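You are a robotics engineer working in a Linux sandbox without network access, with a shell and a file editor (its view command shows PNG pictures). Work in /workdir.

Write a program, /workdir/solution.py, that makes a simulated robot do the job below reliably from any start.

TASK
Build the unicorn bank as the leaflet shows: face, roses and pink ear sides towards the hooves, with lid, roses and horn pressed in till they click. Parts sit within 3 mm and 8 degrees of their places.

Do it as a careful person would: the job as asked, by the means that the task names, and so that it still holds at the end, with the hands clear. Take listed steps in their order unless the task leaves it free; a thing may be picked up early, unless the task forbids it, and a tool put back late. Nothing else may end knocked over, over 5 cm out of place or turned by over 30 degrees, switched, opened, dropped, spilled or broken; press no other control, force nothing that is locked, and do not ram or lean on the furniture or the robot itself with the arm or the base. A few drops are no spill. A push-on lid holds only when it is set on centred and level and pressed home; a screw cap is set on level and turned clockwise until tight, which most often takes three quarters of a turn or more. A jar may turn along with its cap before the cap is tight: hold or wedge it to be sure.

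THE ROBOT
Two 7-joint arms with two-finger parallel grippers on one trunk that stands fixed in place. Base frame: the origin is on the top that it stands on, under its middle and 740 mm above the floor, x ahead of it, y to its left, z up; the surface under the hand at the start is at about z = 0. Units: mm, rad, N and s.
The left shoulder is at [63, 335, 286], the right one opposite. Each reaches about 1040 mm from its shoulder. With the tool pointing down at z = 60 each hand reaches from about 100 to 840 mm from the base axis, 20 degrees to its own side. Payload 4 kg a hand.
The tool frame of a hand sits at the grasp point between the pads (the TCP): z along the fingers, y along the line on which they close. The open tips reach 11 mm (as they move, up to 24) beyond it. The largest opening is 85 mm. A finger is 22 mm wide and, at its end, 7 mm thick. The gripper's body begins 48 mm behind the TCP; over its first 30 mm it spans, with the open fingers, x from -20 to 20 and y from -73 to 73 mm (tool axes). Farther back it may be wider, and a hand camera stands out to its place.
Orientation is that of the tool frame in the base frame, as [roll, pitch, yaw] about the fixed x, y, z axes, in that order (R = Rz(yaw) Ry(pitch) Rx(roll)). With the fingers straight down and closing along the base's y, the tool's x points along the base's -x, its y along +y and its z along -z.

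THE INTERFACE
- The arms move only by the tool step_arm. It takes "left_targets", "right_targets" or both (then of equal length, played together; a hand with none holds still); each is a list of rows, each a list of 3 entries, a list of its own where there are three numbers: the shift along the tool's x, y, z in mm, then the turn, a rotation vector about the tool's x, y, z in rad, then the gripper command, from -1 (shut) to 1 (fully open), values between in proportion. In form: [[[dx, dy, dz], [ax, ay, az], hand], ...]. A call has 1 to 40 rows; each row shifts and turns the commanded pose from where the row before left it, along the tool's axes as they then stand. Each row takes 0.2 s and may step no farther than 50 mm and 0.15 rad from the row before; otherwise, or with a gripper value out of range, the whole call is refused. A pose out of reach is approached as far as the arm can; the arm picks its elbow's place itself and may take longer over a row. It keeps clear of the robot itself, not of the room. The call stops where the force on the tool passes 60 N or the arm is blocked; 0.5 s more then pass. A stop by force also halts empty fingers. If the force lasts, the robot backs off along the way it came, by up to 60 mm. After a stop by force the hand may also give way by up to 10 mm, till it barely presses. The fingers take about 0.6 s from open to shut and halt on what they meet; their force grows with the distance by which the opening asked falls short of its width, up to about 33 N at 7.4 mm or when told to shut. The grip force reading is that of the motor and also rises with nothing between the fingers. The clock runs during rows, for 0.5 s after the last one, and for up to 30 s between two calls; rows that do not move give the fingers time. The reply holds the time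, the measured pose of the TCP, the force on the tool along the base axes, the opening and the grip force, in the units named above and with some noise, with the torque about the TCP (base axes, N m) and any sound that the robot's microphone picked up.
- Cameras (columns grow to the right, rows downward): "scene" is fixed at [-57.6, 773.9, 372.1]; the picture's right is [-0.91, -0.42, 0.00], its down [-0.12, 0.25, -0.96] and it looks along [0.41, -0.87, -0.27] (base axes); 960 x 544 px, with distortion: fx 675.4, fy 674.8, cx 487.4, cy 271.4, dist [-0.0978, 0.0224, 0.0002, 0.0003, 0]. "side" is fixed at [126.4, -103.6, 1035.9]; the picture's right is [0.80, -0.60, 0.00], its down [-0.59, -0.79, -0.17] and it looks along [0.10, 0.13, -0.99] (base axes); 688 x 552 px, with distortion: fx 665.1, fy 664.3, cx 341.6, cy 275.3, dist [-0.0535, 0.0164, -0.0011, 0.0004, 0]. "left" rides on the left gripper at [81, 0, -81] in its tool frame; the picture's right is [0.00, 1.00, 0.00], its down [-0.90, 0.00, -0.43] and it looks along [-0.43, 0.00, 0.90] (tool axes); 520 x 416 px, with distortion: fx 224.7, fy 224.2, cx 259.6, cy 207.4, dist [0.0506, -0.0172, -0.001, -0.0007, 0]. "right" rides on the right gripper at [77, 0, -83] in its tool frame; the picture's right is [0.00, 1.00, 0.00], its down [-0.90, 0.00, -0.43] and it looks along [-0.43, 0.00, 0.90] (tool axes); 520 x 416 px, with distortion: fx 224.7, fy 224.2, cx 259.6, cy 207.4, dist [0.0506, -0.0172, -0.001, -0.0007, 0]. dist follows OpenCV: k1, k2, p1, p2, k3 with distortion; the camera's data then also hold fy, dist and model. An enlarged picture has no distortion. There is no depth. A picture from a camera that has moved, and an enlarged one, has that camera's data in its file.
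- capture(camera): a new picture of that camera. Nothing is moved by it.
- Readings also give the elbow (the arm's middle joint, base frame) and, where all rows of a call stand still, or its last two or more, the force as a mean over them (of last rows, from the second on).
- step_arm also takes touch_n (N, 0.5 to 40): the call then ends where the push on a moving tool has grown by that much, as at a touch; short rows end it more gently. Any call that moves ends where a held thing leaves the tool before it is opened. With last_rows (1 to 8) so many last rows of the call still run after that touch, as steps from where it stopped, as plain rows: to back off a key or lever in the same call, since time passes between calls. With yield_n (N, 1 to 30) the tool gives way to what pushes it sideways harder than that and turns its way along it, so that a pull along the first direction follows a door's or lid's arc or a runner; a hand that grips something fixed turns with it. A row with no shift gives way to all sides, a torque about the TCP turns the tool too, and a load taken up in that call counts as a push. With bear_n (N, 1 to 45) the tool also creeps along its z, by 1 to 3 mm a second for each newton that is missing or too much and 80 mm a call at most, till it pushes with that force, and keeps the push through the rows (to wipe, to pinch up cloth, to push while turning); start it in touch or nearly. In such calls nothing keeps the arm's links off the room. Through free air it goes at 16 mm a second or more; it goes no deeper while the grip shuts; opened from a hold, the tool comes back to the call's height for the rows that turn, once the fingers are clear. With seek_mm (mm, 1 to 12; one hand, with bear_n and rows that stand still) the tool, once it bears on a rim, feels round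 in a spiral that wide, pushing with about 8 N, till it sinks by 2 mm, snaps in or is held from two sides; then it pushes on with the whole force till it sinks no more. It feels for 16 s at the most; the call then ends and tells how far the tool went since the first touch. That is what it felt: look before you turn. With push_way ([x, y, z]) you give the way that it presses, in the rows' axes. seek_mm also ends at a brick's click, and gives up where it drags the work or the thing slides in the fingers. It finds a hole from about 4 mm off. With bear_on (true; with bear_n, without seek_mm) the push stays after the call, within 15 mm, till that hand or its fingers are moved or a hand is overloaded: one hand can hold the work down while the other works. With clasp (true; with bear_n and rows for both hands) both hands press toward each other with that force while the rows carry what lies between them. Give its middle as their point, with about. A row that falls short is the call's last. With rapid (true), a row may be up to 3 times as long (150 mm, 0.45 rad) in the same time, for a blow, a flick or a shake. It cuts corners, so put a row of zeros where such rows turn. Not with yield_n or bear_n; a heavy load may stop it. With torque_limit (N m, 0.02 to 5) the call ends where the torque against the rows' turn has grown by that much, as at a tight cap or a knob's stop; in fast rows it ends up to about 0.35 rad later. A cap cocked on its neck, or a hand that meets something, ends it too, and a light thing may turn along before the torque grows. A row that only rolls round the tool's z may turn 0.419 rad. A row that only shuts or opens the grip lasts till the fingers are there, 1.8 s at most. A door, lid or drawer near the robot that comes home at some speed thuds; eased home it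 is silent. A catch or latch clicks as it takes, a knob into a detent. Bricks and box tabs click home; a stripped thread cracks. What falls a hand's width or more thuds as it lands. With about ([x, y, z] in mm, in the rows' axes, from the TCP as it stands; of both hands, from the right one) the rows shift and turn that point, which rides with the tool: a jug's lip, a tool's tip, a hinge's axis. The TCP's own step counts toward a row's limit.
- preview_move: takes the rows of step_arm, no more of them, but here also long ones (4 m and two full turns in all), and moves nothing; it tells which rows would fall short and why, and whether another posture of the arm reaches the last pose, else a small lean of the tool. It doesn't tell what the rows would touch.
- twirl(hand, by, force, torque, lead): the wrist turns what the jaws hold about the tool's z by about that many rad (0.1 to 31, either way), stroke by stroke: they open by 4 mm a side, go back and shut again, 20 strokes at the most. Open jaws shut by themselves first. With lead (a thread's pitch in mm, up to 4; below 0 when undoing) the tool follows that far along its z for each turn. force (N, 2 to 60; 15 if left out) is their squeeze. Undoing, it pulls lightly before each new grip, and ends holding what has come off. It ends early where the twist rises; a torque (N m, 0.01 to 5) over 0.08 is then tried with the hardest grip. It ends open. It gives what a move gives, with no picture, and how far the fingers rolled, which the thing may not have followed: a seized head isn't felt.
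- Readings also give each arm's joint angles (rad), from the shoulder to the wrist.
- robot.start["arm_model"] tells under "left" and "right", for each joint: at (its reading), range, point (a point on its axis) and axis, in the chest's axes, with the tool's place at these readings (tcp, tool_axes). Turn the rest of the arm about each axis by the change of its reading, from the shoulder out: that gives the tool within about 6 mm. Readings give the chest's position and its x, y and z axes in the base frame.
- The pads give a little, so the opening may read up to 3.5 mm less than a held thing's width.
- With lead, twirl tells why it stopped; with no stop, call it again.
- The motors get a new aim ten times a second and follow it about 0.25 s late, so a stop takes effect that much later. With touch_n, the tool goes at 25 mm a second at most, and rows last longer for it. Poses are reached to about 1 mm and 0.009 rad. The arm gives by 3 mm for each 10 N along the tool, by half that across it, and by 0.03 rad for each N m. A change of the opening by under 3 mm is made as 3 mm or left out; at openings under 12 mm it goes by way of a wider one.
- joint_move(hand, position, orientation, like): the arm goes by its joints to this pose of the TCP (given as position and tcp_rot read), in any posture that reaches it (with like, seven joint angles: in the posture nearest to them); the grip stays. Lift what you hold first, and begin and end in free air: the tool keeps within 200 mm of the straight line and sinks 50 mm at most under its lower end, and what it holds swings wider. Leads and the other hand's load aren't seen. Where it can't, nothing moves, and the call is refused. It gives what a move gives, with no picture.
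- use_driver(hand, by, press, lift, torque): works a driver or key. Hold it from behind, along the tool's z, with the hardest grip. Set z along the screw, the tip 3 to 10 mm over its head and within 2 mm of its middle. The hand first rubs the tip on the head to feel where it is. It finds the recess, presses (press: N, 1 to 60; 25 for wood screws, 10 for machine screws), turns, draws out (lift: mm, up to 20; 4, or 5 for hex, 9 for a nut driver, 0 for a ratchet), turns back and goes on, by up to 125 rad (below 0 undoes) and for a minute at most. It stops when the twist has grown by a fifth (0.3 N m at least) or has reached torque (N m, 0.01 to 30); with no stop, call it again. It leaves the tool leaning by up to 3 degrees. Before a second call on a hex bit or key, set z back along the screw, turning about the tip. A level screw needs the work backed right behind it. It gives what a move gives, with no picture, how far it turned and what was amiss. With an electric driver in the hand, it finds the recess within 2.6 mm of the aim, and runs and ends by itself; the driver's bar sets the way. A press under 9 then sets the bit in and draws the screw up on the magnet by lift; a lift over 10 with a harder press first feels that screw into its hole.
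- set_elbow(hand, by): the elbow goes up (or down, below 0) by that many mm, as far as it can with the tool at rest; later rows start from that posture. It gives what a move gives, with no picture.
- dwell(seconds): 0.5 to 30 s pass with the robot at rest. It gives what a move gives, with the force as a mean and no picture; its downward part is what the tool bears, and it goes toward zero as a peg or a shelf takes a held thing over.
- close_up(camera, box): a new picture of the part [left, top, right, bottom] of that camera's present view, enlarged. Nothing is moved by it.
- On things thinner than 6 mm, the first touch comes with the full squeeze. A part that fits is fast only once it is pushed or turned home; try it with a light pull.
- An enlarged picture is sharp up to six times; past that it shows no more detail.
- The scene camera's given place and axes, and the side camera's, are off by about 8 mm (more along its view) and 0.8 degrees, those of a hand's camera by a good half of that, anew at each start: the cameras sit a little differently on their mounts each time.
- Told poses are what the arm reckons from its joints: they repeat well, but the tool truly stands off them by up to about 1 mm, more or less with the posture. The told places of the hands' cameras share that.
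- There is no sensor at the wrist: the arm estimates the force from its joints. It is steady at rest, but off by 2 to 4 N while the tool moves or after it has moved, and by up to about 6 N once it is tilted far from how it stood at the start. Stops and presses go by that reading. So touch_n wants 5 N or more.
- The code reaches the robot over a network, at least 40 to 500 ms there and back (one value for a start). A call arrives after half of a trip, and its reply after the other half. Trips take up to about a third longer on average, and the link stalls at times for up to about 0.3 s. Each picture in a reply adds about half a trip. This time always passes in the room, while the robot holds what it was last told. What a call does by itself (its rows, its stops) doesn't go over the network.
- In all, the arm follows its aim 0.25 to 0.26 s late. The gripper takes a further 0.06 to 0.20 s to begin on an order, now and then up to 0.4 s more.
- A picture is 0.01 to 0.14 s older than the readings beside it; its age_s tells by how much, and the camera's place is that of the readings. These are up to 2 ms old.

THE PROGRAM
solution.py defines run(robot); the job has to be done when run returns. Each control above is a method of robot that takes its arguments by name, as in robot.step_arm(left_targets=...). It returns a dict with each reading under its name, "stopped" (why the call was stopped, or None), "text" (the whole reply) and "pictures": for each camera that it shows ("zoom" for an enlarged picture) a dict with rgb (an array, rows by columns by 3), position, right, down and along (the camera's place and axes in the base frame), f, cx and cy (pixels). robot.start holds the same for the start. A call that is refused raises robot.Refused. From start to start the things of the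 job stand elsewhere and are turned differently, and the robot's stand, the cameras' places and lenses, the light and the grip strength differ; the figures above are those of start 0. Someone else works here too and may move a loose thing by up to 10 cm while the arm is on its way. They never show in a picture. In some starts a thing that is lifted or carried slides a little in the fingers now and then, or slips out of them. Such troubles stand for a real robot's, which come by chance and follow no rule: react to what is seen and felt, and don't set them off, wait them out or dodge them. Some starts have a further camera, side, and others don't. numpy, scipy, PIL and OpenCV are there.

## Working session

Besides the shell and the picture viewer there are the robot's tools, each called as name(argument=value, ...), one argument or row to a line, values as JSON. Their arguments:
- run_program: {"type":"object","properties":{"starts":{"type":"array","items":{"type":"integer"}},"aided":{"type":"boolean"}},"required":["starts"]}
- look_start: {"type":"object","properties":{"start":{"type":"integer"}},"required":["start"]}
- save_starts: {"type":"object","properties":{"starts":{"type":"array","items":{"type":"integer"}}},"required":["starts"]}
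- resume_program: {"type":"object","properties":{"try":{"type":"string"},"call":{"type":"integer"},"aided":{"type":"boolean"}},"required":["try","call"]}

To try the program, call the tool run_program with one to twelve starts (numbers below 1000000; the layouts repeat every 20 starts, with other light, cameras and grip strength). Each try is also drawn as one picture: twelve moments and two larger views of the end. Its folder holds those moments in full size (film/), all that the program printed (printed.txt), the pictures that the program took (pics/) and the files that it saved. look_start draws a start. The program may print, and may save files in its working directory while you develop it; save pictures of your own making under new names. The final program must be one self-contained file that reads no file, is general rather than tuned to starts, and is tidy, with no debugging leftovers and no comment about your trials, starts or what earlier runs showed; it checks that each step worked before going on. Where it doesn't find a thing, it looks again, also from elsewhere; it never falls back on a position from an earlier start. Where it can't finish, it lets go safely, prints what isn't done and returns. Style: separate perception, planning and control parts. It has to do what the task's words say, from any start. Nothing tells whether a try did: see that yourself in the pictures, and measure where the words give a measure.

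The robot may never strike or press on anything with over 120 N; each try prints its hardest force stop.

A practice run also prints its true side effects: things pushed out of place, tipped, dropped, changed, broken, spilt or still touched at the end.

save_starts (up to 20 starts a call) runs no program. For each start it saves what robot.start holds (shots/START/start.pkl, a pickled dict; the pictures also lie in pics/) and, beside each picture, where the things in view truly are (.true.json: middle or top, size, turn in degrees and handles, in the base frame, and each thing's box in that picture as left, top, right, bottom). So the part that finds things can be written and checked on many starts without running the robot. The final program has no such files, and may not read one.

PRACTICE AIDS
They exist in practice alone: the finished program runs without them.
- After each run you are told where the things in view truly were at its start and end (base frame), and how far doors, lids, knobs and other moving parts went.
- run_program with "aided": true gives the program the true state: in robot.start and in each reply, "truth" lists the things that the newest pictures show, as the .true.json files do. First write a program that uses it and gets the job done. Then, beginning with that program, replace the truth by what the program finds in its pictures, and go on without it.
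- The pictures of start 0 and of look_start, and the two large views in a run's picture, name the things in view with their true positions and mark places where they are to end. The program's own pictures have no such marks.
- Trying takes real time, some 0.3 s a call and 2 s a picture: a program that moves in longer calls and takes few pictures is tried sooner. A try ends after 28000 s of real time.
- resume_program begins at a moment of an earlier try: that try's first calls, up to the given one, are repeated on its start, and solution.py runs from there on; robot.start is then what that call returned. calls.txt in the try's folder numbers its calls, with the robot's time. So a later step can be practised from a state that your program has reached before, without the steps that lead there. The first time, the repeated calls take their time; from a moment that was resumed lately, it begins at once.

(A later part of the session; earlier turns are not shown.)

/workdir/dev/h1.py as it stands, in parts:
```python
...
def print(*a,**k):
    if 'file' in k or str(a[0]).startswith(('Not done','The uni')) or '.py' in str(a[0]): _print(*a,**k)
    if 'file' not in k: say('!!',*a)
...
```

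resume_program(
  try="043_start73",
  call=491,
  aided=true,
)

```text
start 73: the program ran to its end; ended at 1235 s after 55 calls; force stops 0; side effects: none; picture: runs/045_start73/film.png
truly, at the start (base frame, mm): bank cup middle [303.0, 104.0, 45.0], turned -70.0 degrees; face sleeve middle [314.0, 435.0, 48.0], turned -110.0 degrees; foam ear middle [365.0, -50.0, 35.0], turned -90.0 degrees; foam ear middle [365.0, -105.0, 35.0], turned -90.0 degrees; maned bank lid middle [321.0, 256.0, 28.0], turned -166.0 degrees; peg rose middle [196.0, 231.0, 11.0], turned -80.0 degrees; peg rose middle [215.0, -146.0, 11.0], turned -85.0 degrees; peg rose middle [188.0, -105.0, 10.0], turned 101.0 degrees; peg horn middle [460.0, -117.0, 8.0], turned -48.0 degrees; leaflet middle [601.0, 81.0, 133.0], turned -89.0 degrees; bank first parts board middle [302.0, 304.0, 5.0], turned -90.0 degrees; bank second parts board middle [325.0, -105.0, 11.0], turned -90.0 degrees
truly, at the end (base frame, mm): bank cup middle [302.0, 104.0, 45.0], turned -71.0 degrees; face sleeve middle [310.0, 107.0, 47.0], turned -72.0 degrees; foam ear middle [309.0, 137.0, 108.0], turned -71.0 degrees; foam ear middle [328.0, 83.0, 108.0], turned -71.0 degrees; maned bank lid middle [310.0, 107.0, 99.0], turned -71.0 degrees; peg rose middle [280.0, 123.0, 96.0], turned -147.0 degrees; peg rose middle [277.0, 95.0, 96.0], turned 139.0 degrees; peg rose middle [297.0, 75.0, 96.0], turned -144.0 degrees; peg horn middle [306.0, 105.0, 117.0], turned 161.0 degrees; bank first parts board middle [302.0, 304.0, 5.0], turned -90.0 degrees; bank second parts board middle [325.0, -105.0, 11.0], turned -90.0 degrees; leaflet middle [601.0, 81.0, 133.0], turned -89.0 degrees
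```

```bash
cd /workdir; cut -c1-200 runs/045_start73/trace.txt
```

```text
 491 advance left horn [1s]
 491 !! horn: the horn has not been seen
 491 survey ['horn'] [1s]
 502 read 6 board [302 304   0]; cup [309 107   0] -71; leaflet [510  78   0]; rack [ 324 -106    0] -90
 504  fit horn [307.4 105.1 100.1] yaw 2.3 tilt 53.6 [-0.79  0.16  0.59] 0.79 [-0.3 -0.1  1.5]
 504 advance left horn [97s]
 506  fit horn [308.5 105.1  99.7] yaw -4.1 tilt 58.0 [-0.83  0.18  0.53] 0.58 [-0.4 -0.4  3.5]
 508  fit horn [307.6 105.2 101.7] yaw -33.5 tilt 54.8 [-0.8   0.17  0.58] 0.56 [-0.3 -0.3  0.3]
 508   building_grasps (112, 5.4, 30) 14.4s
 508 pick left horn [132s]
 510  grasp [-4.37 -1.72 27.18] point [-0.81 -0.32 -0.5 ] cam [ 0.47  0.18 -0.87] tilt 5
 511  confirm [-0.14 -0.02 -0.  ]
 518  leave left open 18.3 17.4 tips 113.3 [0.7 0.9 0.1]
 520 set_in left horn [189s]
 521  held horn [-0.48 -0.46  0.78] [ 0.2 -0.4 -0.4] op 18.3 sh 0.93 0.68
 526  fit lid [310.3 106.8  94.1] yaw -69.2 tilt 0.0  0.87 [-0.3  0.2 -0.7]
 527  held horn [-0.29  0.04  0.62] [-0.1 -0.   0.2] op 18.3 sh 1.01 0.75
 527  insert slant 60 true-est part [-1.   0.   0.1] bank [-0.2  0.3 -0.7]
 531  peck True depth 7.0 off [ 1.   0.4 -0.3] open 18.3
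 533  leave left open 24.5 0.1 tips 125.0 [ 1.4  0.7 -1.1]
 535 check left ['horn'] [260s]
 539  fit lid [310.  106.9  92.9] yaw -69.2 tilt 0.0  0.95 [0.  0.1 0.5]
 539  seated horn 0.7916666666666666
 539 press left horn [276s]
 544    # step_arm ['heard: snap', 'stopped in row 17 (left hand): TOUCH; th']
 544  leave left open 0.0 22.0 tips 151.8 [1.8 0.  1.3]
 546 end [303s]
```

```bash
cd /workdir; cat src/a_geometry.py src/g_control.py; sed -n 296,326p src/h_job.py; awk 'length>100{print FILENAME":"FNR": "length}' src/*.py
```

```text
"""Builds the unicorn bank: sleeve, lid, three roses, two ears and the horn.

The file has five parts: geometry and the parts' dimensions, perception (pictures to
poses), planning (poses to grasps and routes), control (routes to robot calls) and the
job itself.  Lengths are in mm, angles in rad, poses are 4 x 4 matrices in the base frame.
"""
import contextlib
import copy
import heapq
import itertools
from collections import namedtuple

import cv2
import numpy as np
from numpy.linalg import inv as inverse
from scipy.linalg import block_diag
from scipy.optimize import least_squares
from scipy.spatial.transform import Rotation

# ======================================================================================
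# Geometry
# ======================================================================================

X, Y, Z = np.eye(3)
DOWN = np.diag([-1.0, 1.0, -1.0])       # fingers down, camera towards the robot
DEG = np.pi / 180


class Trouble(Exception):
    """A step did not work out; the message tells what was seen or felt."""


class Lost(Trouble):
    """A thing is not where it was last seen."""


class BadGrip(Trouble):
    """A part can't be set in the way it is held."""


class OutOfReach(Trouble):
    """A hand can't do what was asked of it."""


class Refusal(OutOfReach):
    """The robot has refused a call."""


def norm(v):
    return np.linalg.norm(v, axis=-1)


def unit(v):
    v = np.asarray(v, float)
    return v / np.maximum(norm(v), 1e-12)[..., None]


def wrap(angle):
    return (angle + np.pi) % (2 * np.pi) - np.pi


def turn(vector):
    """The rotation matrix of a rotation vector."""
    return cv2.Rodrigues(np.array(vector, float))[0]


def turn_vector(rotation):
    return Rotation.from_matrix(rotation).as_rotvec()


def swing(a, b):
    """The rotation vector of the least turn that takes direction a to direction b."""
    axis = np.cross(a, b)
    angle = np.arctan2(norm(axis), np.dot(a, b))
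    if norm(axis) < 1e-9:
        axis = np.cross(a, X if abs(a[0]) < 0.9 else Y)
    return unit(axis) * angle


def angle_between(a, b):
    return np.arccos(np.clip(np.sum(unit(a) * unit(b), axis=-1), -1, 1))


def heading(angle):
    return np.array([np.cos(angle), np.sin(angle), 0.0])


def frame(rotation=None, place=(0, 0, 0)):
    pose = np.eye(4)
    if rotation is not None:
        pose[:3, :3] = rotation
    pose[:3, 3] = place
    return pose


def level_frame(place, yaw):
    return frame(turn(Z * yaw), place)


def axis_frame(place, axis):
    """A pose whose z runs along the given axis."""
    return frame(turn(swing(Z, unit(axis))), place)


def yaw_of(pose):
    return np.arctan2(pose[1, 0] - pose[0, 1], pose[0, 0] + pose[1, 1])


def apply(pose, points):
    return np.asarray(points, float) @ pose[:3, :3].T + pose[:3, 3]


def shifted(pose, shift):
    return frame(pose[:3, :3], pose[:3, 3] + shift)


def nudged(pose, change):
    """The pose shifted by change[:3] and turned about its own origin by change[3:]."""
    return frame(turn(change[3:]) @ pose[:3, :3], pose[:3, 3] + change[:3])


def raised(poses, height):
    poses = np.array(poses)
    poses[..., 2, 3] += height
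    return poses


def levelled(pose):
    return level_frame(pose[:3, 3], yaw_of(pose))


def spun_like(pose, model):
    """The pose turned about its own z so that it comes nearest to another."""
    return pose @ level_frame((0, 0, 0), yaw_of(inverse(pose) @ model))


def difference(a, b):
    """The change that nudges pose a into pose b."""
    return np.r_[b[:3, 3] - a[:3, 3], turn_vector(b[:3, :3] @ a[:3, :3].T)]


def distance(a, b):
    return norm(a[:3, 3] - b[:3, 3])


def circle(radius, centre=(0, 0, 0), count=36):
    angles = np.linspace(0, 2 * np.pi, count, endpoint=False)
    return np.c_[np.cos(angles), np.sin(angles), np.zeros(count)] * radius + centre


def rectangle(centre, width, depth):
    corners = np.array([[-1, -1, 0], [1, -1, 0], [1, 1, 0], [-1, 1, 0]])
    return corners * [width / 2, depth / 2, 0] + centre


def grid(*axes):
    return np.array(list(itertools.product(*axes)), float)


# ======================================================================================
# Dimensions.  Every part's z points up when it is built in, and its -y to the hooves.
# ======================================================================================

# Cup: origin in the middle of its foot.
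CUP_HEIGHT, CUP_OUTER, CUP_FOOT, FOOT_HEIGHT = 90.0, 45.4, 53.9, 4.0
HOOVES, HOOF_RADIUS, HOOF_HEIGHT = np.array([[-25, -57.5, 0], [25, -57.5, 0]]), 12.5, 9.0

# Sleeve: origin in the middle of its upper rim.
SLEEVE_HEIGHT, SLEEVE_OUTER, SLEEVE_INNER = 85.0, 48.9, 46.4
SLEEVE_SEAT = 89.0                      # height of its rim on the cup
CHEEK_ANGLE, CHEEK_DEPTH = 35 * DEG, 57.0

# Lid: origin in the middle of its upper face.
LID_RADIUS, LID_DEPTH, LID_SEAT = 49.0, 13.4, 94.2
HOLE_RADIUS, SLOT_SIZE, COIN_SLOT_SIZE = 2.85, (11.5, 4.5), (28.0, 3.5)
COIN_SLOT = np.array([0, 36.5, 0])
MANE_FOOT, MANE_SIZE = np.array([0, 21.5, 0]), np.array([8.0, 23.0, 24.6])

# Where the leaflet puts each part on the lid, in the leaflet's order.
ROSE_HOLES = {"blue": (-25.5, -22.5, 0), "pink": (0, -34, 0), "yellow": (25.5, -22.5, 0)}
EAR_SLOTS = {"left ear": (-29.1, 9, 0), "right ear": (29.1, 9, 0)}
HORN_HOLE = {"horn": (0, -4, 0)}
SEATS = {name: np.array(place, float)
         for name, place in {**ROSE_HOLES, **EAR_SLOTS, **HORN_HOLE}.items()}


def kind_of(name):
    return "rose" if name in ROSE_HOLES else "ear" if name in EAR_SLOTS else name


def is_turned(name):
    return kind_of(name) in ("rose", "horn")


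# For each kind of part: the height of its middle, and the radius of a ball round it.
EXTENTS = {"cup": (45, 95), "sleeve": (-35, 75), "lid": (0, 62), "rose": (3, 24), "ear": (14, 34),
           "horn": (22, 44)}


def middle_of(name, pose):
    return apply(pose, EXTENTS[kind_of(name)][0] * Z)


# Roses and horn: origin where the peg meets the body.  Profiles are (height, radius).
PEG_LENGTH = 11.0
PEG = [(-11, 1.85), (-10, 2.8), (0, 2.8)]
ROSE_DISC = [(0, 9.5), (5.5, 9.5)]
ROSE_PETALS = [(5.5, 6.8), (13.5, 9.5), (16, 5.0)]
HORN_BODY = [(0, 10.5), (12.5, 10.5), (59.5, 0.8)]

# Ear: origin where the tab meets the body.  Outlines are (half width, height).
EAR_THICKNESS, EAR_TAB = 4.0, (10.8, 12.0)
EAR_OUTLINE = [(10.1, 0), (12.3, 10.7), (10.15, 22.6), (5.0, 33), (0, 39.5)]
EAR_PINK = [(0.633 * width, 4.7 + 0.73 * height) for width, height in EAR_OUTLINE]

# Parts boards: origin in the middle, on the table.  One of them carries the racks.
BOARD_SIZE, BOARD_TOP, RACK_TOP = 200.0, 9.0, 21.0
RACK_HOLES = np.array([(-60, -50, 0), (-15, -50, 0), (30, -50, 0), (60, 40, 0)]) + Z * RACK_TOP
EAR_STANDS = {"left ear": np.array([-55, 40, 21.0]), "right ear": np.array([0, 40, 21.0])}
RACK_BLOCKS = [((118, 28, 0, RACK_TOP), (-15, -50, 0)), ((28, 28, 0, RACK_TOP), (60, 40, 0)),
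               ((30, 17, 0, 18), (0, 40, 0)), ((30, 17, 0, 18), (-55, 40, 0))]

# Leaflet: origin in the middle of its lower edge, y away from the reader.
LEAFLET_WIDTH, LEAFLET_LENGTH, LEAFLET_SLOPE = 420.0, 297.0, 63 * DEG

# Gripper, in its tool frame.
MAX_OPENING, PAD_WIDTH, PAD_LENGTH, PAD_THICKNESS = 85.0, 22.0, 38.0, 7.0


def fingertip(opening):
    """How far the tips reach beyond the TCP at this opening."""
    return 24.0 - 13.0 * (opening / MAX_OPENING) ** 2


def finger_boxes(opening):
    """The fingers and the palm, as (low corner, high corner) in the tool frame."""
    tip, gap = fingertip(opening), opening / 2
    one_side = [((-11, gap, tip - PAD_LENGTH), (11, gap + PAD_THICKNESS, tip)),
                ((-7.5, gap + 5, tip - PAD_LENGTH), (7.5, gap + 13, tip - 7)),
                ((-15, gap, tip - 60), (15, gap + 30, tip - PAD_LENGTH))]
    boxes = [np.array(box, float) for box in one_side]
    boxes += [np.sort(box * [1, -1, 1], axis=0) for box in boxes]
    return boxes + [np.array([(-19.0, -66, -100), (19, 66, -48)])]


def solid_of(profile, count=36):
    """Points on the rings of a turned profile."""
    return np.vstack([circle(radius, (0, 0, height), count) for height, radius in profile])


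def mirrored(outline, y):
    """The closed loop of a symmetric flat outline, in the plane at that y."""
    half = np.array([(width, y, height) for width, height in outline], float)
    return np.vstack([half, half[-2::-1] * [-1, 1, 1]])


# ======================================================================================
# Control
# ======================================================================================

SHORTFALL = 4.3                         # by so much, at least, an opening is too small for a part


class Rig:
    """The robot: its newest readings and its two hands."""

    def __init__(self, robot):
        self.robot = robot
        self.readings = dict(robot.start)
        self.hands = [Hand(self, side) for side in ("left", "right")]
        self.clicks = 0                 # how many snaps the microphone has picked up
        self.strength = 16.0            # the hardest grip so far (N)

    def call(self, control, **arguments):
        try:
            reply = getattr(self.robot, control)(**arguments)
        except self.robot.Refused as refusal:
            raise Refusal(f"{control} was refused: {refusal}") from refusal
        self.readings.update(reply)
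        self.strength = max(self.strength, *(hand.reading("finger_force") for hand in self.hands))
        self.clicks += any(sound in str(reply.get("heard")) for sound in ("snap", "click"))
        return reply


class Hand:
    """One arm with its gripper and its camera."""

    def __init__(self, rig, side):
        self.rig, self.side = rig, side
        start = rig.readings
        chest = frame(np.transpose(start["chest axes"]), start["chest position"])
        self.arm = Arm(start["arm_model"][side], chest)
        self.camera = Camera(start["pictures"][side], self.pose)
        self.aim = self.pose            # the commanded pose, from which rows count
        self.asked = self.opening       # the commanded opening
        self.hover = None               # the height from which the hand has come down
        self.trail = []                 # the postures from which it has travelled
        self.held = None                # the name of the part in the fingers
        self.grip = None                # that part's pose in the tool's frame
        self.span = None                # the openings with which it is handled

    def reading(self, name):
        return np.array(self.rig.readings[f"{self.side}_{name}"], float)

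    @property
    def pose(self):
        return frame(Rotation.from_euler("xyz", self.reading("tcp_rot")).as_matrix(),
                     self.reading("position"))

    @property
    def opening(self):
        return float(self.reading("grip_width"))

    @property
    def force(self):
        return self.reading("wrist_force")

    @property
    def posture(self):
        return self.reading("joint angles")

    @property
    def other(self):
        return next(hand for hand in self.rig.hands if hand is not self)

    def play(self, steps, **options):
        """Run rows of (shift, turn) at the commanded opening."""
        command = float(np.clip(2 * self.asked / MAX_OPENING - 1, -1, 1))
        rows = [[list(map(float, shift)), list(map(float, spin)), command] for shift, spin in steps]
        return self.rig.call("step_arm", **{f"{self.side}_targets": rows}, **options)

    def move(self, goal, pace=30.0, **options):
        """Go straight to a pose by so many mm a row; tells whether nothing stopped the hand."""
        way = difference(self.aim, goal)
        count = int(min(40, max(norm(way[:3]) / pace, norm(way[3:]) / 0.1) + 1))
        spin = self.aim[:3, :3].T @ way[3:] / count
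        steps = [((self.aim[:3, :3] @ turn(spin * row)).T @ way[:3] / count, spin)
                 for row in range(count)]
        reply = self.play(steps, **options)
        self.aim = self.pose if reply["stopped"] else goal
        if "out of reach" in reply["text"]:
            self.swing_to(self.posture, self.pose)
            raise OutOfReach(f"the {self.side} arm came to the end of its reach")
        return not reply["stopped"]

    def shift(self, way, pace=30.0, **options):
        return self.move(shifted(self.aim, way), pace, **options)

    def rest(self, rows=3, **options):
        return self.play([((0, 0, 0), (0, 0, 0))] * rows, **options)

    def set_opening(self, opening):
        if opening != self.asked:
            self.asked = opening
            self.rest(1)

    def squeeze(self, first):
        """Shut on a part with about 15 N, trying an opening first."""
        shortfall = max(SHORTFALL, 0.6 + 100 / self.rig.strength)
        for opening in np.arange(first + SHORTFALL - shortfall, 0, -SHORTFALL):
            self.set_opening(opening)
            if self.grips():
                break
        width = self.opening
        if abs(width - shortfall - self.asked) > 0.7:
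            self.set_opening(width + 3)
            self.set_opening(max(0, width - shortfall))

    def grips(self):
        return self.opening > self.asked + 1

    def swing_to(self, posture, pose=None):
        """Move by the joints; a move that is refused is tried in halves."""
        pose = self.arm.place(posture)[0] if pose is None else pose
        try:
            reply = self.rig.call(
                "joint_move", hand=self.side, position=pose[:3, 3].tolist(), like=posture.tolist(),
                orientation=Rotation.from_matrix(pose[:3, :3]).as_euler("xyz").tolist())
        except Refusal:
            if stride(self.posture, posture) < 0.3:
                raise
            self.swing_to((self.posture + posture) / 2)
            return self.swing_to(posture, pose)
        self.aim = self.pose if reply["stopped"] else pose
        if reply["stopped"]:
            raise Trouble(f"the {self.side} arm stopped on its way: {reply['stopped']}")

    def follow(self, route, goal):
        """Go through a chain of postures, the last of which is at the goal."""
        for posture in route[:-1]:
            self.swing_to(posture)
        self.swing_to(route[-1], goal)

    def picture(self, box, of=None):
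        """An enlarged picture; what the hand holds blocks it, unless it is a picture of that."""
        reply = self.rig.call("close_up", camera=self.side, box=box)
        blockers = [(hand.pose @ pose, boxes) for hand in self.rig.hands
                    for pose, boxes in hand.blockers(of)]
        return View(reply["pictures"]["zoom"], self.camera, self.pose, blockers)

    def load(self):
        """The solids of the held part, in the tool's frame."""
        return [] if self.held is None else placed(self.grip, SHAPES[kind_of(self.held)])

    def blockers(self, of=None):
        return [(np.eye(4), finger_boxes(self.opening))] + \
            [boxes_of(solid) for solid in self.load() if of != self.held]

    def look_at(self, point, radius, of=None):
        """A picture of a ball round that point."""
        axes = (self.pose @ self.camera.mount)[:3, :3]
        return self.picture(self.camera.box(self.pose, circle(radius, count=8) @ axes.T + point), of)

    def obstacles(self, room, without=()):
        return room.solids((self.held, *without)) + arm_solids(self.other.arm, self.other.posture)

    def router(self, room):
        load = [] if self.held is None else surface_points(self.load())
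        return Router(self.arm, self.obstacles(room), self.opening, load)

    def travel(self, room, tools, costs=0.0, lift=0.0, opening=None, among=()):
        """Go to the height above the best of some tool poses, and return that pose.

        The fingers may come down among the named things.
        """
        router, self.hover = self.router(room), None
        for _ in range(3):
            start = self.posture
            for tool, route in routes_to(router, start, tools, costs, opening or self.opening,
                                         lift, self.obstacles(room, among)):
                try:
                    self.trail += [start, *route[:-1]]
                    self.follow(route, raised(tool, lift))
                    self.hover = self.aim[2, 3]
                    return tool
                except Refusal:
                    if stride(start, self.posture) > 0.05:
                        break
            else:
                break
        raise OutOfReach(f"no clear way for the {self.side} hand")

    def retrace(self, room):
        """Go back to the last posture of its trail that is still in reach."""
        router = self.router(room)
        while self.trail:
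            posture = self.trail.pop()
            if stride(self.posture, posture) > 0.1 and router.passable(self.posture, posture):
                return self.follow(router.in_legs([self.posture, posture]), None)
        raise OutOfReach(f"the {self.side} hand has no way out")

    def line_up(self, goal, height, within=0.5):
        """Come down to a height above a pose, and take out what the joints leave off."""
        goal, offset = raised(goal, height), np.zeros(6)
        for _ in range(2):
            if not (self.move(raised(nudged(goal, offset), 8), 10, touch_n=12)
                    and self.shift(-8 * Z, 2.7, touch_n=8)):
                raise Trouble(f"the {self.side} hand met something on its way down")
            error = difference(self.pose, goal)
            if norm(error[:2]) < within and norm(error[3:]) < within / 50:
                break
            offset += error * 0.9

    def leave(self):
        """Go straight back up to where the hand came down from, slowly at first."""
        for most, pace in ((12, 3), (100, 15), (100, 15)):
            if self.hover is not None and self.hover - self.aim[2, 3] > 3:
                self.shift(min(most, self.hover - self.aim[2, 3]) * Z, pace)
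        self.hover = None
        if not hand.grips():
            raise Lost(f"the {title(name)} has left the fingers")
        if hand.span == SPANS["ear"]:   # the pads hide it, and they hold it straight
            return
        kind = kind_of(name)
        view = hand.look_at(middle_of(name, hand.pose @ hand.grip), EXTENTS[kind][1] + 4, name)
        fit = fit_held(view, name, view.tool @ hand.grip, hand.opening)
        if fit.support < 0.47:
            raise BadGrip(f"the {title(name)} does not show in the fingers")
        hand.grip = inverse(view.tool) @ fit.pose

    # ---- the bank ----

    def track_bank(self, view, peeking=False):
        """Fit the bank as it stands so far; a peek tells neither its height nor the cup's turn."""
        room = self.room
        if "lid" in room.built:
            name, model, freedom = "lid", lid_model(room.filled()), LEVEL
        else:
            name, freedom = "cup", UNTURNED if peeking else STANDING
            model = sleeved_outline if "sleeve" in room.built else cup_outline
        guess = room.poses[name]
        fit = fit_outline(model, guess, [view], (3, 2, 1, 0.6, 0.6), freedom)
        if fit.support < 0.7:
            fit = best_fit([fit] + [
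                fit_outline(model, shifted(guess, shift), [view], (4, 3, 2, 1, 0.6, 0.6), freedom)
                for shift in circle(5, count=6)])
        self.accept(name, Fit(raised(fit.pose, peeking * (guess - fit.pose)[2, 3]), fit.support), 0.45)

    def peek(self, hand):
        """Track the bank from a hand that hovers above it, looking past what it holds."""
src/b_vision.py:230: 102
src/c_finders.py:201: 101
src/c_finders.py:442: 101
src/c_finders.py:477: 101
src/d_arm.py:128: 101
src/f_grasps.py:200: 102
src/f_grasps.py:242: 101
src/g_control.py:156: 101
src/h_job.py:223: 106
src/h_job.py:323: 103
```

```bash
cd /workdir; cat src/b_vision.py
```

```text
# ======================================================================================
# Perception: pictures, and fitting a part's outline to their edges
# ======================================================================================

class Camera:
    """A hand camera: where it rides on the tool, its lens and its colour cast."""

    def __init__(self, picture, tool):
        u, _, vt = np.linalg.svd(np.column_stack([picture[k] for k in ("right", "down", "along")]))
        self.mount = inverse(tool) @ frame(u @ vt, picture["position"])
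        self.calibrated = False
        self.lens = picture
        self.size = np.array(picture["rgb"].shape[1::-1])
        colours = picture["rgb"].reshape(-1, 3).astype(np.float32) + 1
        grey = colours[(colours.min(1) > 50) & (colours.min(1) > 0.72 * colours.max(1))]
        cast = np.median(grey / grey.mean(1, keepdims=True), axis=0) if len(grey) else 1
        self.gain = np.float32(1 / cast)

    def box(self, tool, points):
        """The part of the camera's view that holds these points."""
        local = apply(inverse(tool @ self.mount), points)
        flat = local[:, :2] / np.maximum(local[:, 2:], 1)
        r2 = np.minimum((flat ** 2).sum(1, keepdims=True), 2.0)
        k1, k2 = self.lens["dist"][:2]
        pixels = flat * (1 + k1 * r2 + k2 * r2 ** 2) * self.lens["f"]
        pixels += [self.lens["cx"], self.lens["cy"]]
        middle = (pixels.min(0) + pixels.max(0)) / 2
        half = np.clip(max(np.ptp(pixels, axis=0) / self.size), 1 / 6, 1) * self.size / 2
        middle = np.clip(middle, half, self.size - half)
        return [int(round(v)) for v in np.r_[middle - half, middle + half]]


def hidden(eye, points, pose, boxes):
    """Which points lie behind one of some boxes, given in the frame of that pose."""
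    eye = apply(inverse(pose), eye)
    way = (apply(inverse(pose), points) - eye)[..., None, :]
    way = np.where(np.abs(way) < 1e-9, 1e-9, way)
    boxes = np.array(boxes)
    a, b = (boxes[:, 0] - eye) / way, (boxes[:, 1] - eye) / way
    enter, leave = np.minimum(a, b).max(-1), np.maximum(a, b).min(-1)
    return ((enter < leave) & (enter < 1) & (leave > 0)).any(-1)


class View:
    """An enlarged, undistorted picture, taken at a tool pose, and the boxes that may block it."""

    def __init__(self, picture, camera, tool, blockers):
        self.rgb = cv2.GaussianBlur(picture["rgb"].astype(np.float32) * camera.gain, (0, 0), 0.6)
        self.grey = self.rgb.mean(2)
        self.focal = float(picture["f"])
        self.centre = np.array([picture["cx"], picture["cy"]], float)
        self.size = np.array(self.grey.shape[::-1])
        self.camera, self.tool = camera, tool
        self.blockers = self.in_sight(blockers, 0.5)

    def in_sight(self, blockers, margin):
        kept = [(pose, [box + [[-margin], [margin]] for box in boxes if self.may_show(pose, box)])
                for pose, boxes in blockers]
        return [(pose, boxes) for pose, boxes in kept if boxes]

    def past(self, blockers, margin):
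        """The same view, with more things that block it."""
        view = copy.copy(self)
        view.blockers = self.blockers + self.in_sight(blockers, margin)
        return view

    @property
    def pose(self):
        return self.tool @ self.camera.mount

    @property
    def eye(self):
        return self.pose[:3, 3]

    def project(self, points):
        local = apply(inverse(self.pose), points)
        return local[..., :2] / np.maximum(local[..., 2:], 1) * self.focal + self.centre

    def scale(self, point):
        """Pixels per mm at that point."""
        return self.focal / max(apply(inverse(self.pose), point)[2], 1)

    def rays(self, pixels):
        flat = (np.asarray(pixels, float) - self.centre) / self.focal
        return np.concatenate([flat, np.ones_like(flat[..., :1])], -1) @ self.pose[:3, :3].T

    def on_plane(self, pixels, point, normal=Z):
        rays = self.rays(pixels)
        reach = np.dot(point - self.eye, normal) / np.minimum(rays @ normal, -0.05)
        return self.eye + rays * reach[..., None]

    def at_height(self, pixels, height):
        return self.on_plane(pixels, Z * height)

    def holds(self, pixels, border=2):
        return np.all((pixels > border) & (pixels < self.size - 1 - border), axis=-1)

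    def sample(self, pixels, image=None):
        pixels = np.ascontiguousarray(pixels, np.float32)
        return cv2.remap(self.rgb if image is None else image, pixels, None, cv2.INTER_LINEAR,
                         borderMode=cv2.BORDER_REPLICATE)

    def may_show(self, pose, box):
        pixels = self.project(apply(pose, grid(*np.transpose(box))))
        return np.all((pixels.max(0) > 0) & (pixels.min(0) < self.size))

    def sees(self, points):
        """Which points lie in the picture and are not hidden."""
        seen = self.holds(self.project(points))
        for pose, boxes in self.blockers:
            seen[seen] = ~hidden(self.eye, points[seen], pose, boxes)
        return seen


def tint(rgb, colour):
    """How clearly each pixel has that colour: above 1 it counts as that colour."""
    red, green, blue = np.moveaxis(rgb, -1, 0)
    total = red + green + blue + 25
    if colour == "blue":
        return np.minimum((blue - red) / 0.20, (green - red + 0.06 * total) / 0.08) / total
    if colour == "pink":
        return np.minimum((0.5 * (red + blue) - green) / 0.085, (red - blue) / 0.02) / total
    if colour == "wood":
        warm = (red - blue) / total
        return np.minimum(warm / 0.07, (0.075 - (0.5 * (red + blue) - green) / total) / 0.04)
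    return np.minimum((red - blue) / 0.37, (green - blue) / 0.2) / (red + blue + 16)  # also gold


Contour = namedtuple("Contour", "points normals kind")
Contour.__doc__ = """Points of a part's outline in its own frame, their outward normals in a
picture, and what lies inside: 'dark', 'light', 'any' or a colour."""


def contour(view, pose, loop, kind, spacing=1.0, inward=False):
    """Spread points along a closed loop of the part."""
    corners = view.project(apply(pose, loop))
    sides, flat = np.roll(loop, -1, 0) - loop, np.roll(corners, -1, 0) - corners
    counts = np.maximum(1, (norm(sides) / spacing).astype(int))
    side = np.repeat(np.arange(len(loop)), counts)
    share = (np.arange(len(side)) - np.repeat(np.cumsum(counts) - counts, counts) + 0.5)
    points = loop[side] + sides[side] * (share / counts[side])[:, None]
    winding = np.sign(np.sum(corners[:, 0] * flat[:, 1] - corners[:, 1] * flat[:, 0]))
    normals = unit(flat[:, ::-1] * [1, -1])[side] * winding * (-1 if inward else 1)
    return Contour(points, normals, kind)


def only(outline, keep):
    return Contour(outline.points[keep], outline.normals[keep], outline.kind)


def silhouette(view, pose, solid, kind, spacing=1.0):
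    """The outline of a convex solid that is given by points."""
    pixels = view.project(apply(pose, solid)).astype(np.float32)
    return contour(view, pose, solid[cv2.convexHull(pixels, returnPoints=False)[:, 0]],
                   kind, spacing)


def covered(view, pose, points, solid, margin=0.0):
    """Which points of the part fall within the picture of a convex solid of it."""
    hull = cv2.convexHull(view.project(apply(pose, solid)).astype(np.float32))[:, 0]
    sides = np.roll(hull, -1, 0) - hull
    outward = unit(sides[:, ::-1] * [1, -1])
    beyond = view.project(apply(pose, points)) @ outward.T - np.sum(hull * outward, 1)
    return beyond.max(1) < margin * view.scale(pose[:3, 3])


def squeezed(pose, way, share):
    """The pose of a soft part that is pressed to a share of its width along some way."""
    return frame((np.eye(3) + (share - 1) * np.outer(way, way)) @ pose[:3, :3], pose[:3, 3])


def find_edges(view, pixels, outline, reach):
    """The offset (px) of the best edge along each normal, and whether there is one."""
    offsets = np.arange(-reach - 3, reach + 3.01, 0.5)
    colours = view.sample(pixels[:, None] + offsets[:, None] * outline.normals[:, None])
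    slope = (colours[:, 2:] - colours[:, :-2])[:, 3:-3]
    inside, outside = colours[:, :-8], colours[:, 8:]
    level = np.maximum(inside.mean(2), outside.mean(2)) + 20
    if outline.kind in ("dark", "light"):
        strength = slope.mean(2) * (1 if outline.kind == "dark" else -1)
    else:
        strength = norm(slope) / np.sqrt(3)
    weight = 1 - 0.4 * np.minimum(np.abs(offsets[4:-4]) / reach, 1) ** 2
    if outline.kind == "wood":
        weight = weight * (tint(inside, "wood") > 0.8)
    elif outline.kind not in ("dark", "light", "any"):
        within, without = tint(inside, outline.kind), tint(outside, outline.kind)
        weight = weight * ((within > 0.8) & (without < np.maximum(1.0, 0.6 * within)))
    middle = strength[:, 1:-1]
    peak = (middle >= strength[:, :-2]) & (middle >= strength[:, 2:])
    rating = middle * peak * np.broadcast_to(weight, strength.shape)[:, 1:-1]
    best, row = rating.argmax(1) + 1, np.arange(len(pixels))
    before, at, after = (strength[row, best + k] for k in (-1, 0, 1))
    fraction = 0.5 * (before - after) / np.minimum(before - 2 * at + after, -1e-6)
    found = rating[row, best - 1] > 0.018 * level[row, best]
    return offsets[4:-4][best] + 0.5 * np.clip(fraction, -1, 1), found


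Fit = namedtuple("Fit", "pose support")
Fit.__doc__ = "A part's pose, and the share of its visible outline that lies on edges."

FREE = np.array([20, 20, 20, 0.3, 0.3, 0.3])            # how far a fit may stray
STANDING = np.array([20, 20, 0.02, 1e-4, 1e-4, 0.3])
SLIDING = np.array([3, 3, 0.02, 1e-4, 1e-4, 0.01])
LEVEL = np.array([20, 20, 20, 1e-3, 1e-3, 0.3])
UNTURNED = np.array([20, 20, 0.02, 1e-4, 1e-4, 0.003])
IN_SLOT = np.array([20, 0.01, 20, 0.003, 0.3, 0.003])


def match_outline(model, pose, views, reach, way):
    """For every visible outline point: its distance to an edge (px), and how that changes as
    the part shifts, turns, and spreads along some way."""
    misses, slopes, scales, count, total = [], [], [], 0, 0
    for view in views:
        scale = view.scale(pose[:3, 3])
        for outline in model(view, pose):
            total += len(outline.points)
            outline = only(outline, view.sees(apply(pose, outline.points)))
            if not len(outline.points):
                continue
            points = apply(pose, outline.points)
            pixels = view.project(points)
            offset, found = find_edges(view, pixels, outline, max(1.5, round(reach * scale)))
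            count += len(points)
            axes = view.pose[:3, :3]
            flat = (pixels - view.centre) / view.focal
            normal = np.c_[outline.normals, -np.sum(outline.normals * flat, 1)] @ axes.T
            normal *= view.focal / np.maximum((points - view.eye) @ axes[:, 2], 1)[:, None]
            arms = points - pose[:3, 3]
            slopes.append(np.c_[normal, np.cross(arms, normal), (arms @ way) * (normal @ way)][found])
            misses.append(offset[found])
            scales.append(np.full(found.sum(), scale))
    if not count:
        return np.zeros(0), np.zeros((0, 7)), np.zeros(0), 0
    return (np.concatenate(misses), np.vstack(slopes), np.concatenate(scales),
            max(count, total / 2, 30))


def fit_outline(model, guess, views, reaches=(2, 1, 0.6, 0.6), freedom=FREE, axes=None,
                squeeze=None):
    """Move a part's model until its outline lies on the pictures' edges.

    Edges are sought within each reach in turn.  The freedom counts at the origin and along the
    axes of a pose; along its y, a soft part is thought to be pressed to the share given as squeeze.
    """
    axes = frame(place=guess[:3, 3]) if axes is None else axes
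    pose, share, way = guess, squeeze or 1.0, axes[:3, 1]
    basis = block_diag(axes[:3, :3], axes[:3, :3], 1)
    basis[3:6, :3] = np.cross(axes[:3, 3] - guess[:3, 3], axes[:3, :3].T).T
    stiffness = basis @ np.diag(np.r_[freedom, 0.02 if squeeze else 1e-6] ** -2.0) @ basis.T
    for reach in reaches:
        misses, slopes, scales, count = match_outline(model, squeezed(pose, way, share), views,
                                                      reach, way)
        if len(misses) < 12:
            return Fit(pose, 0.0)
        strayed, change = np.r_[difference(guess, pose), share - (squeeze or 1)], np.zeros(7)
        for tolerance in (0.6, 0.35, 0.2, 0.2):
            spread = np.maximum(0.4, tolerance * reach * scales)
            weights = 1 / (spread ** 2 + (misses - slopes @ change) ** 2) ** 2 * spread ** 2
            change = np.linalg.solve((slopes.T * weights) @ slopes + stiffness,
                                     slopes.T @ (weights * misses) - stiffness @ strayed)
        pose, share = nudged(pose, change[:6]), share * (1 + change[6])
    close = np.abs(misses - slopes @ change) < np.maximum(0.8, 0.2 * scales)
    return Fit(pose, close.sum() / count)


def best_fit(fits):
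    return max(fits, key=lambda fit: fit.support, default=Fit(np.eye(4), 0.0))
```

```bash
cd /workdir; ls runs | tr '\n' ' '; echo; grep -h "!!" runs/0[34][0-9]_start*/trace.txt | sed 's/^ *[0-9]* !! //' | sed 's/[0-9.]* mm/N mm/; s/\(left\|right\) //g; s/\(pink\|blue\|yellow\) rose/rose/g' | cut -c1-70 | sort | uniq -c | sort -rn | head -50; grep "!! \(sleeve\|lid\)" runs/0[234][0-9]_start*/trace.txt | cut -c1-170
```

```text
002_start17 003_start17 004_start17 005_start17 006_start17 007_start0 007_start1 007_start2 007_start3 007_start4 007_start5 007_start6 007_start7 007_start8 007_start9 008_start0 009_start0 009_start1 010_start12 010_start16 010_start18 010_start2 010_start4 010_start5 010_start7 010_start9 011_start5 012_start17 013_start17 014_start17 014_start9 015_start17 015_start9 016_start17 017_start17 018_start17 019_start17 020_start17 021_start17 022_start17 023_start17 024_start17 025_start17 026_start17 027_start9 028_start12 028_start14 028_start18 028_start3 029_start3 030_start24 030_start25 030_start32 030_start9 032_start21 032_start24 032_start26 032_start30 032_start31 032_start33 032_start37 032_start39 033_start21 033_start24 033_start26 033_start39 034_start41 034_start42 034_start43 034_start44 035_start41 035_start42 035_start43 035_start44 036_start41 036_start42 036_start43 036_start44 036_start46 036_start50 036_start51 036_start53 037_start41 037_start42 037_start43 037_start47 037_start48 037_start49 037_start51 037_start54 038_start42 039_start54 040_start54 041_start49 042_start43 043_start60 043_start61 043_start64 043_start65 043_start66 043_start69 043_start70 043_start71 043_start73 043_start75 043_start77 043_start79 044_start73 045_start73 
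    193 ear: the ear is not where it was seen
     68 ear: the ear has not been seen
     46 ear: the fingers shut to N mm
     46 ear: dropped
     45 rose: the hand has no grasp for it
     41 ear: the hand has no grasp for it
     33 horn: the horn has not been seen
     26 horn: not found on the table: horn
     25 The unicorn bank is built.
     21 horn: the hand has no grasp for it
     16 ear: no clear way for the hand
     14 horn: the horn is not where it was seen
     13 ear: the arm stopped on its way: stopped (hand): the held thing the to
     11 horn: no clear way for the hand
     11 ear: it does not go in
     10 ear: it has the fingers
     10 ear: it does not sit in its place
      8 lid: the lid does not show in the fingers
      8 horn: the horn does not show in the fingers
      7 sleeve: the sleeve has not been seen
      7 ear: not found on the table: ear
      7 Not done: horn.
      7 Not done: ear, ear.
      5 sleeve: no clear way for the hand
      5 rose: the rose has not been seen
      5 rose: the arm stopped on its way: stopped (hand): the held thing the t
      5 Not done: ear.
      4 sleeve: the sleeve is not where it was seen
      4 sleeve: dropped
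      4 rose: the rose is not where it was seen
      4 rose: no clear way for the hand
      4 lid: the lid has not been seen
      4 lid: dropped
      4 ear: the ear has the fingers
      4 ear: the ear has moved
      4 ear: not found on the table: leaflet
      4 , in build
      3 sleeve: the cup is not where it was seen
      3 sleeve: the arm stopped on its way: stopped (hand): the held thing the
      3 rose: the rose has moved
      3 rose: the fingers shut to N mm
      3 lid: the hand has no grasp for it
      3 lid: no clear way for the hand
      3 horn: the arm stopped on its way: stopped (hand): the held thing the t
      3 horn: it has the fingers
      3 ear: the hand met something on its way down
      2 sleeve: the sleeve has the fingers
      1 sleeve: the sleeve has moved
      1 sleeve: the pictures of the lid do not agree
      1 sleeve: the fingers shut to N mm
runs/030_start32/trace.txt:  22 !! sleeve: no clear way for the left hand
runs/030_start32/trace.txt:  22 !! sleeve: no clear way for the left hand
runs/030_start32/trace.txt:  79 !! lid: the lid does not show in the fingers
runs/030_start32/trace.txt:  80 !! lid: the lid does not show in the fingers
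runs/030_start32/trace.txt:  81 !! lid: the lid does not show in the fingers
runs/030_start32/trace.txt:  82 !! lid: the lid does not show in the fingers
runs/030_start32/trace.txt:  83 !! lid: the lid does not show in the fingers
runs/030_start32/trace.txt:  84 !! lid: the lid does not show in the fingers
runs/030_start32/trace.txt:  85 !! lid: the lid does not show in the fingers
runs/032_start24/trace.txt:  45 !! sleeve: the sleeve has left the fingers
runs/032_start26/trace.txt:  71 !! lid: no clear way for the left hand
runs/032_start26/trace.txt:  72 !! lid: no clear way for the left hand
runs/032_start30/trace.txt:  43 !! sleeve: the cup is not where it was seen
runs/032_start30/trace.txt:  79 !! lid: the left hand has no grasp for it
runs/032_start31/trace.txt:  41 !! sleeve: the left arm stopped on its way: stopped (left hand): the held thing left the tool; the commanded pose is now the measured one
runs/032_start31/trace.txt:  41 !! sleeve: the sleeve has not been seen
runs/034_start41/trace.txt:  46 !! sleeve: dropped
runs/034_start41/trace.txt:  46 !! sleeve: the sleeve has not been seen
runs/034_start41/trace.txt: 106 !! lid: dropped
runs/034_start41/trace.txt: 106 !! lid: the lid has not been seen
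runs/034_start42/trace.txt:  45 !! sleeve: dropped
runs/034_start42/trace.txt:  45 !! sleeve: the sleeve has not been seen
runs/034_start42/trace.txt: 109 !! lid: dropped
runs/034_start42/trace.txt: 109 !! lid: the lid has not been seen
runs/034_start43/trace.txt:  43 !! sleeve: dropped
runs/034_start43/trace.txt:  43 !! sleeve: the sleeve has not been seen
runs/034_start43/trace.txt: 108 !! lid: dropped
runs/034_start43/trace.txt: 108 !! lid: the lid has not been seen
runs/034_start44/trace.txt:  48 !! sleeve: dropped
runs/034_start44/trace.txt:  48 !! sleeve: the sleeve has not been seen
runs/034_start44/trace.txt:  79 !! sleeve: no clear way for the left hand
runs/034_start44/trace.txt: 142 !! lid: dropped
runs/034_start44/trace.txt: 143 !! lid: the lid does not show in the fingers
runs/034_start44/trace.txt: 152 !! lid: the lid is not where it was seen
runs/035_start42/trace.txt:  42 !! sleeve: the left arm stopped on its way: stopped (left hand): the held thing left the tool; the commanded pose is now the measured one
runs/035_start42/trace.txt:  42 !! sleeve: the sleeve has not been seen
runs/036_start41/trace.txt:  82 !! lid: no clear way for the left hand
runs/036_start53/trace.txt:  43 !! sleeve: the sleeve has left the fingers
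runs/036_start53/trace.txt:  79 !! sleeve: no clear way for the left hand
runs/037_start42/trace.txt:  74 !! lid: the left arm stopped on its way: stopped (left hand): the held thing left the tool; the commanded pose is now the measured one
runs/037_start42/trace.txt:  74 !! lid: the lid has not been seen
runs/037_start48/trace.txt:  45 !! sleeve: the left arm stopped on its way: stopped (left hand): the held thing left the tool; the commanded pose is now the measured one
runs/037_start48/trace.txt:  45 !! sleeve: the sleeve has not been seen
runs/043_start60/trace.txt:  46 !! sleeve: the cup is not where it was seen
runs/043_start61/trace.txt:  27 !! sleeve: the sleeve is not where it was seen
runs/043_start64/trace.txt:  33 !! sleeve: the sleeve has moved
runs/043_start64/trace.txt:  35 !! sleeve: the sleeve is not where it was seen
runs/043_start65/trace.txt:  47 !! sleeve: the fingers shut to 0.0 mm
runs/043_start65/trace.txt:  51 !! sleeve: the sleeve is not where it was seen
runs/043_start69/trace.txt:  46 !! sleeve: the cup is not where it was seen
runs/043_start70/trace.txt:  29 !! sleeve: the sleeve is not where it was seen
runs/043_start70/trace.txt:  62 !! sleeve: no clear way for the left hand
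runs/043_start70/trace.txt: 104 !! lid: the left hand has no grasp for it
runs/043_start73/trace.txt:  26 !! sleeve: the pictures of the lid do not agree
runs/043_start75/trace.txt:  59 !! lid: the left hand has no grasp for it
```

```bash
cd /workdir; python3 - <<'E'
import glob,re,collections
D=collections.defaultdict(list)
for f in sorted(glob.glob('runs/03[3-7]_start*/trace.txt')+glob.glob('runs/04*_start*/trace.txt')):
    name=None;n=0
    for l in open(f):
        m=re.search(r' set_in \w+ (.*) \[',l)
        if m:
            if n: D[name].append(-n)
            name=m.group(1);name='rose' if name in('pink','blue','yellow') else name.split()[-1];n=0
        if ' peck ' in l:
            n+=1
            if 'True' in l: D[name].append(n);n=0
    if n: D[name].append(-n)
for k,v in D.items(): print(k,sorted(collections.Counter(v).items()))
E
```

```text
sleeve [(1, 36)]
lid [(1, 34), (3, 1), (6, 1)]
horn [(-7, 1), (-3, 1), (1, 16), (2, 1), (3, 2), (4, 1), (8, 1), (9, 1)]
ear [(-15, 1), (-8, 6), (1, 42), (2, 6), (3, 2), (4, 3), (5, 1), (7, 1)]
rose [(-16, 1), (1, 53), (2, 5), (3, 2)]
```

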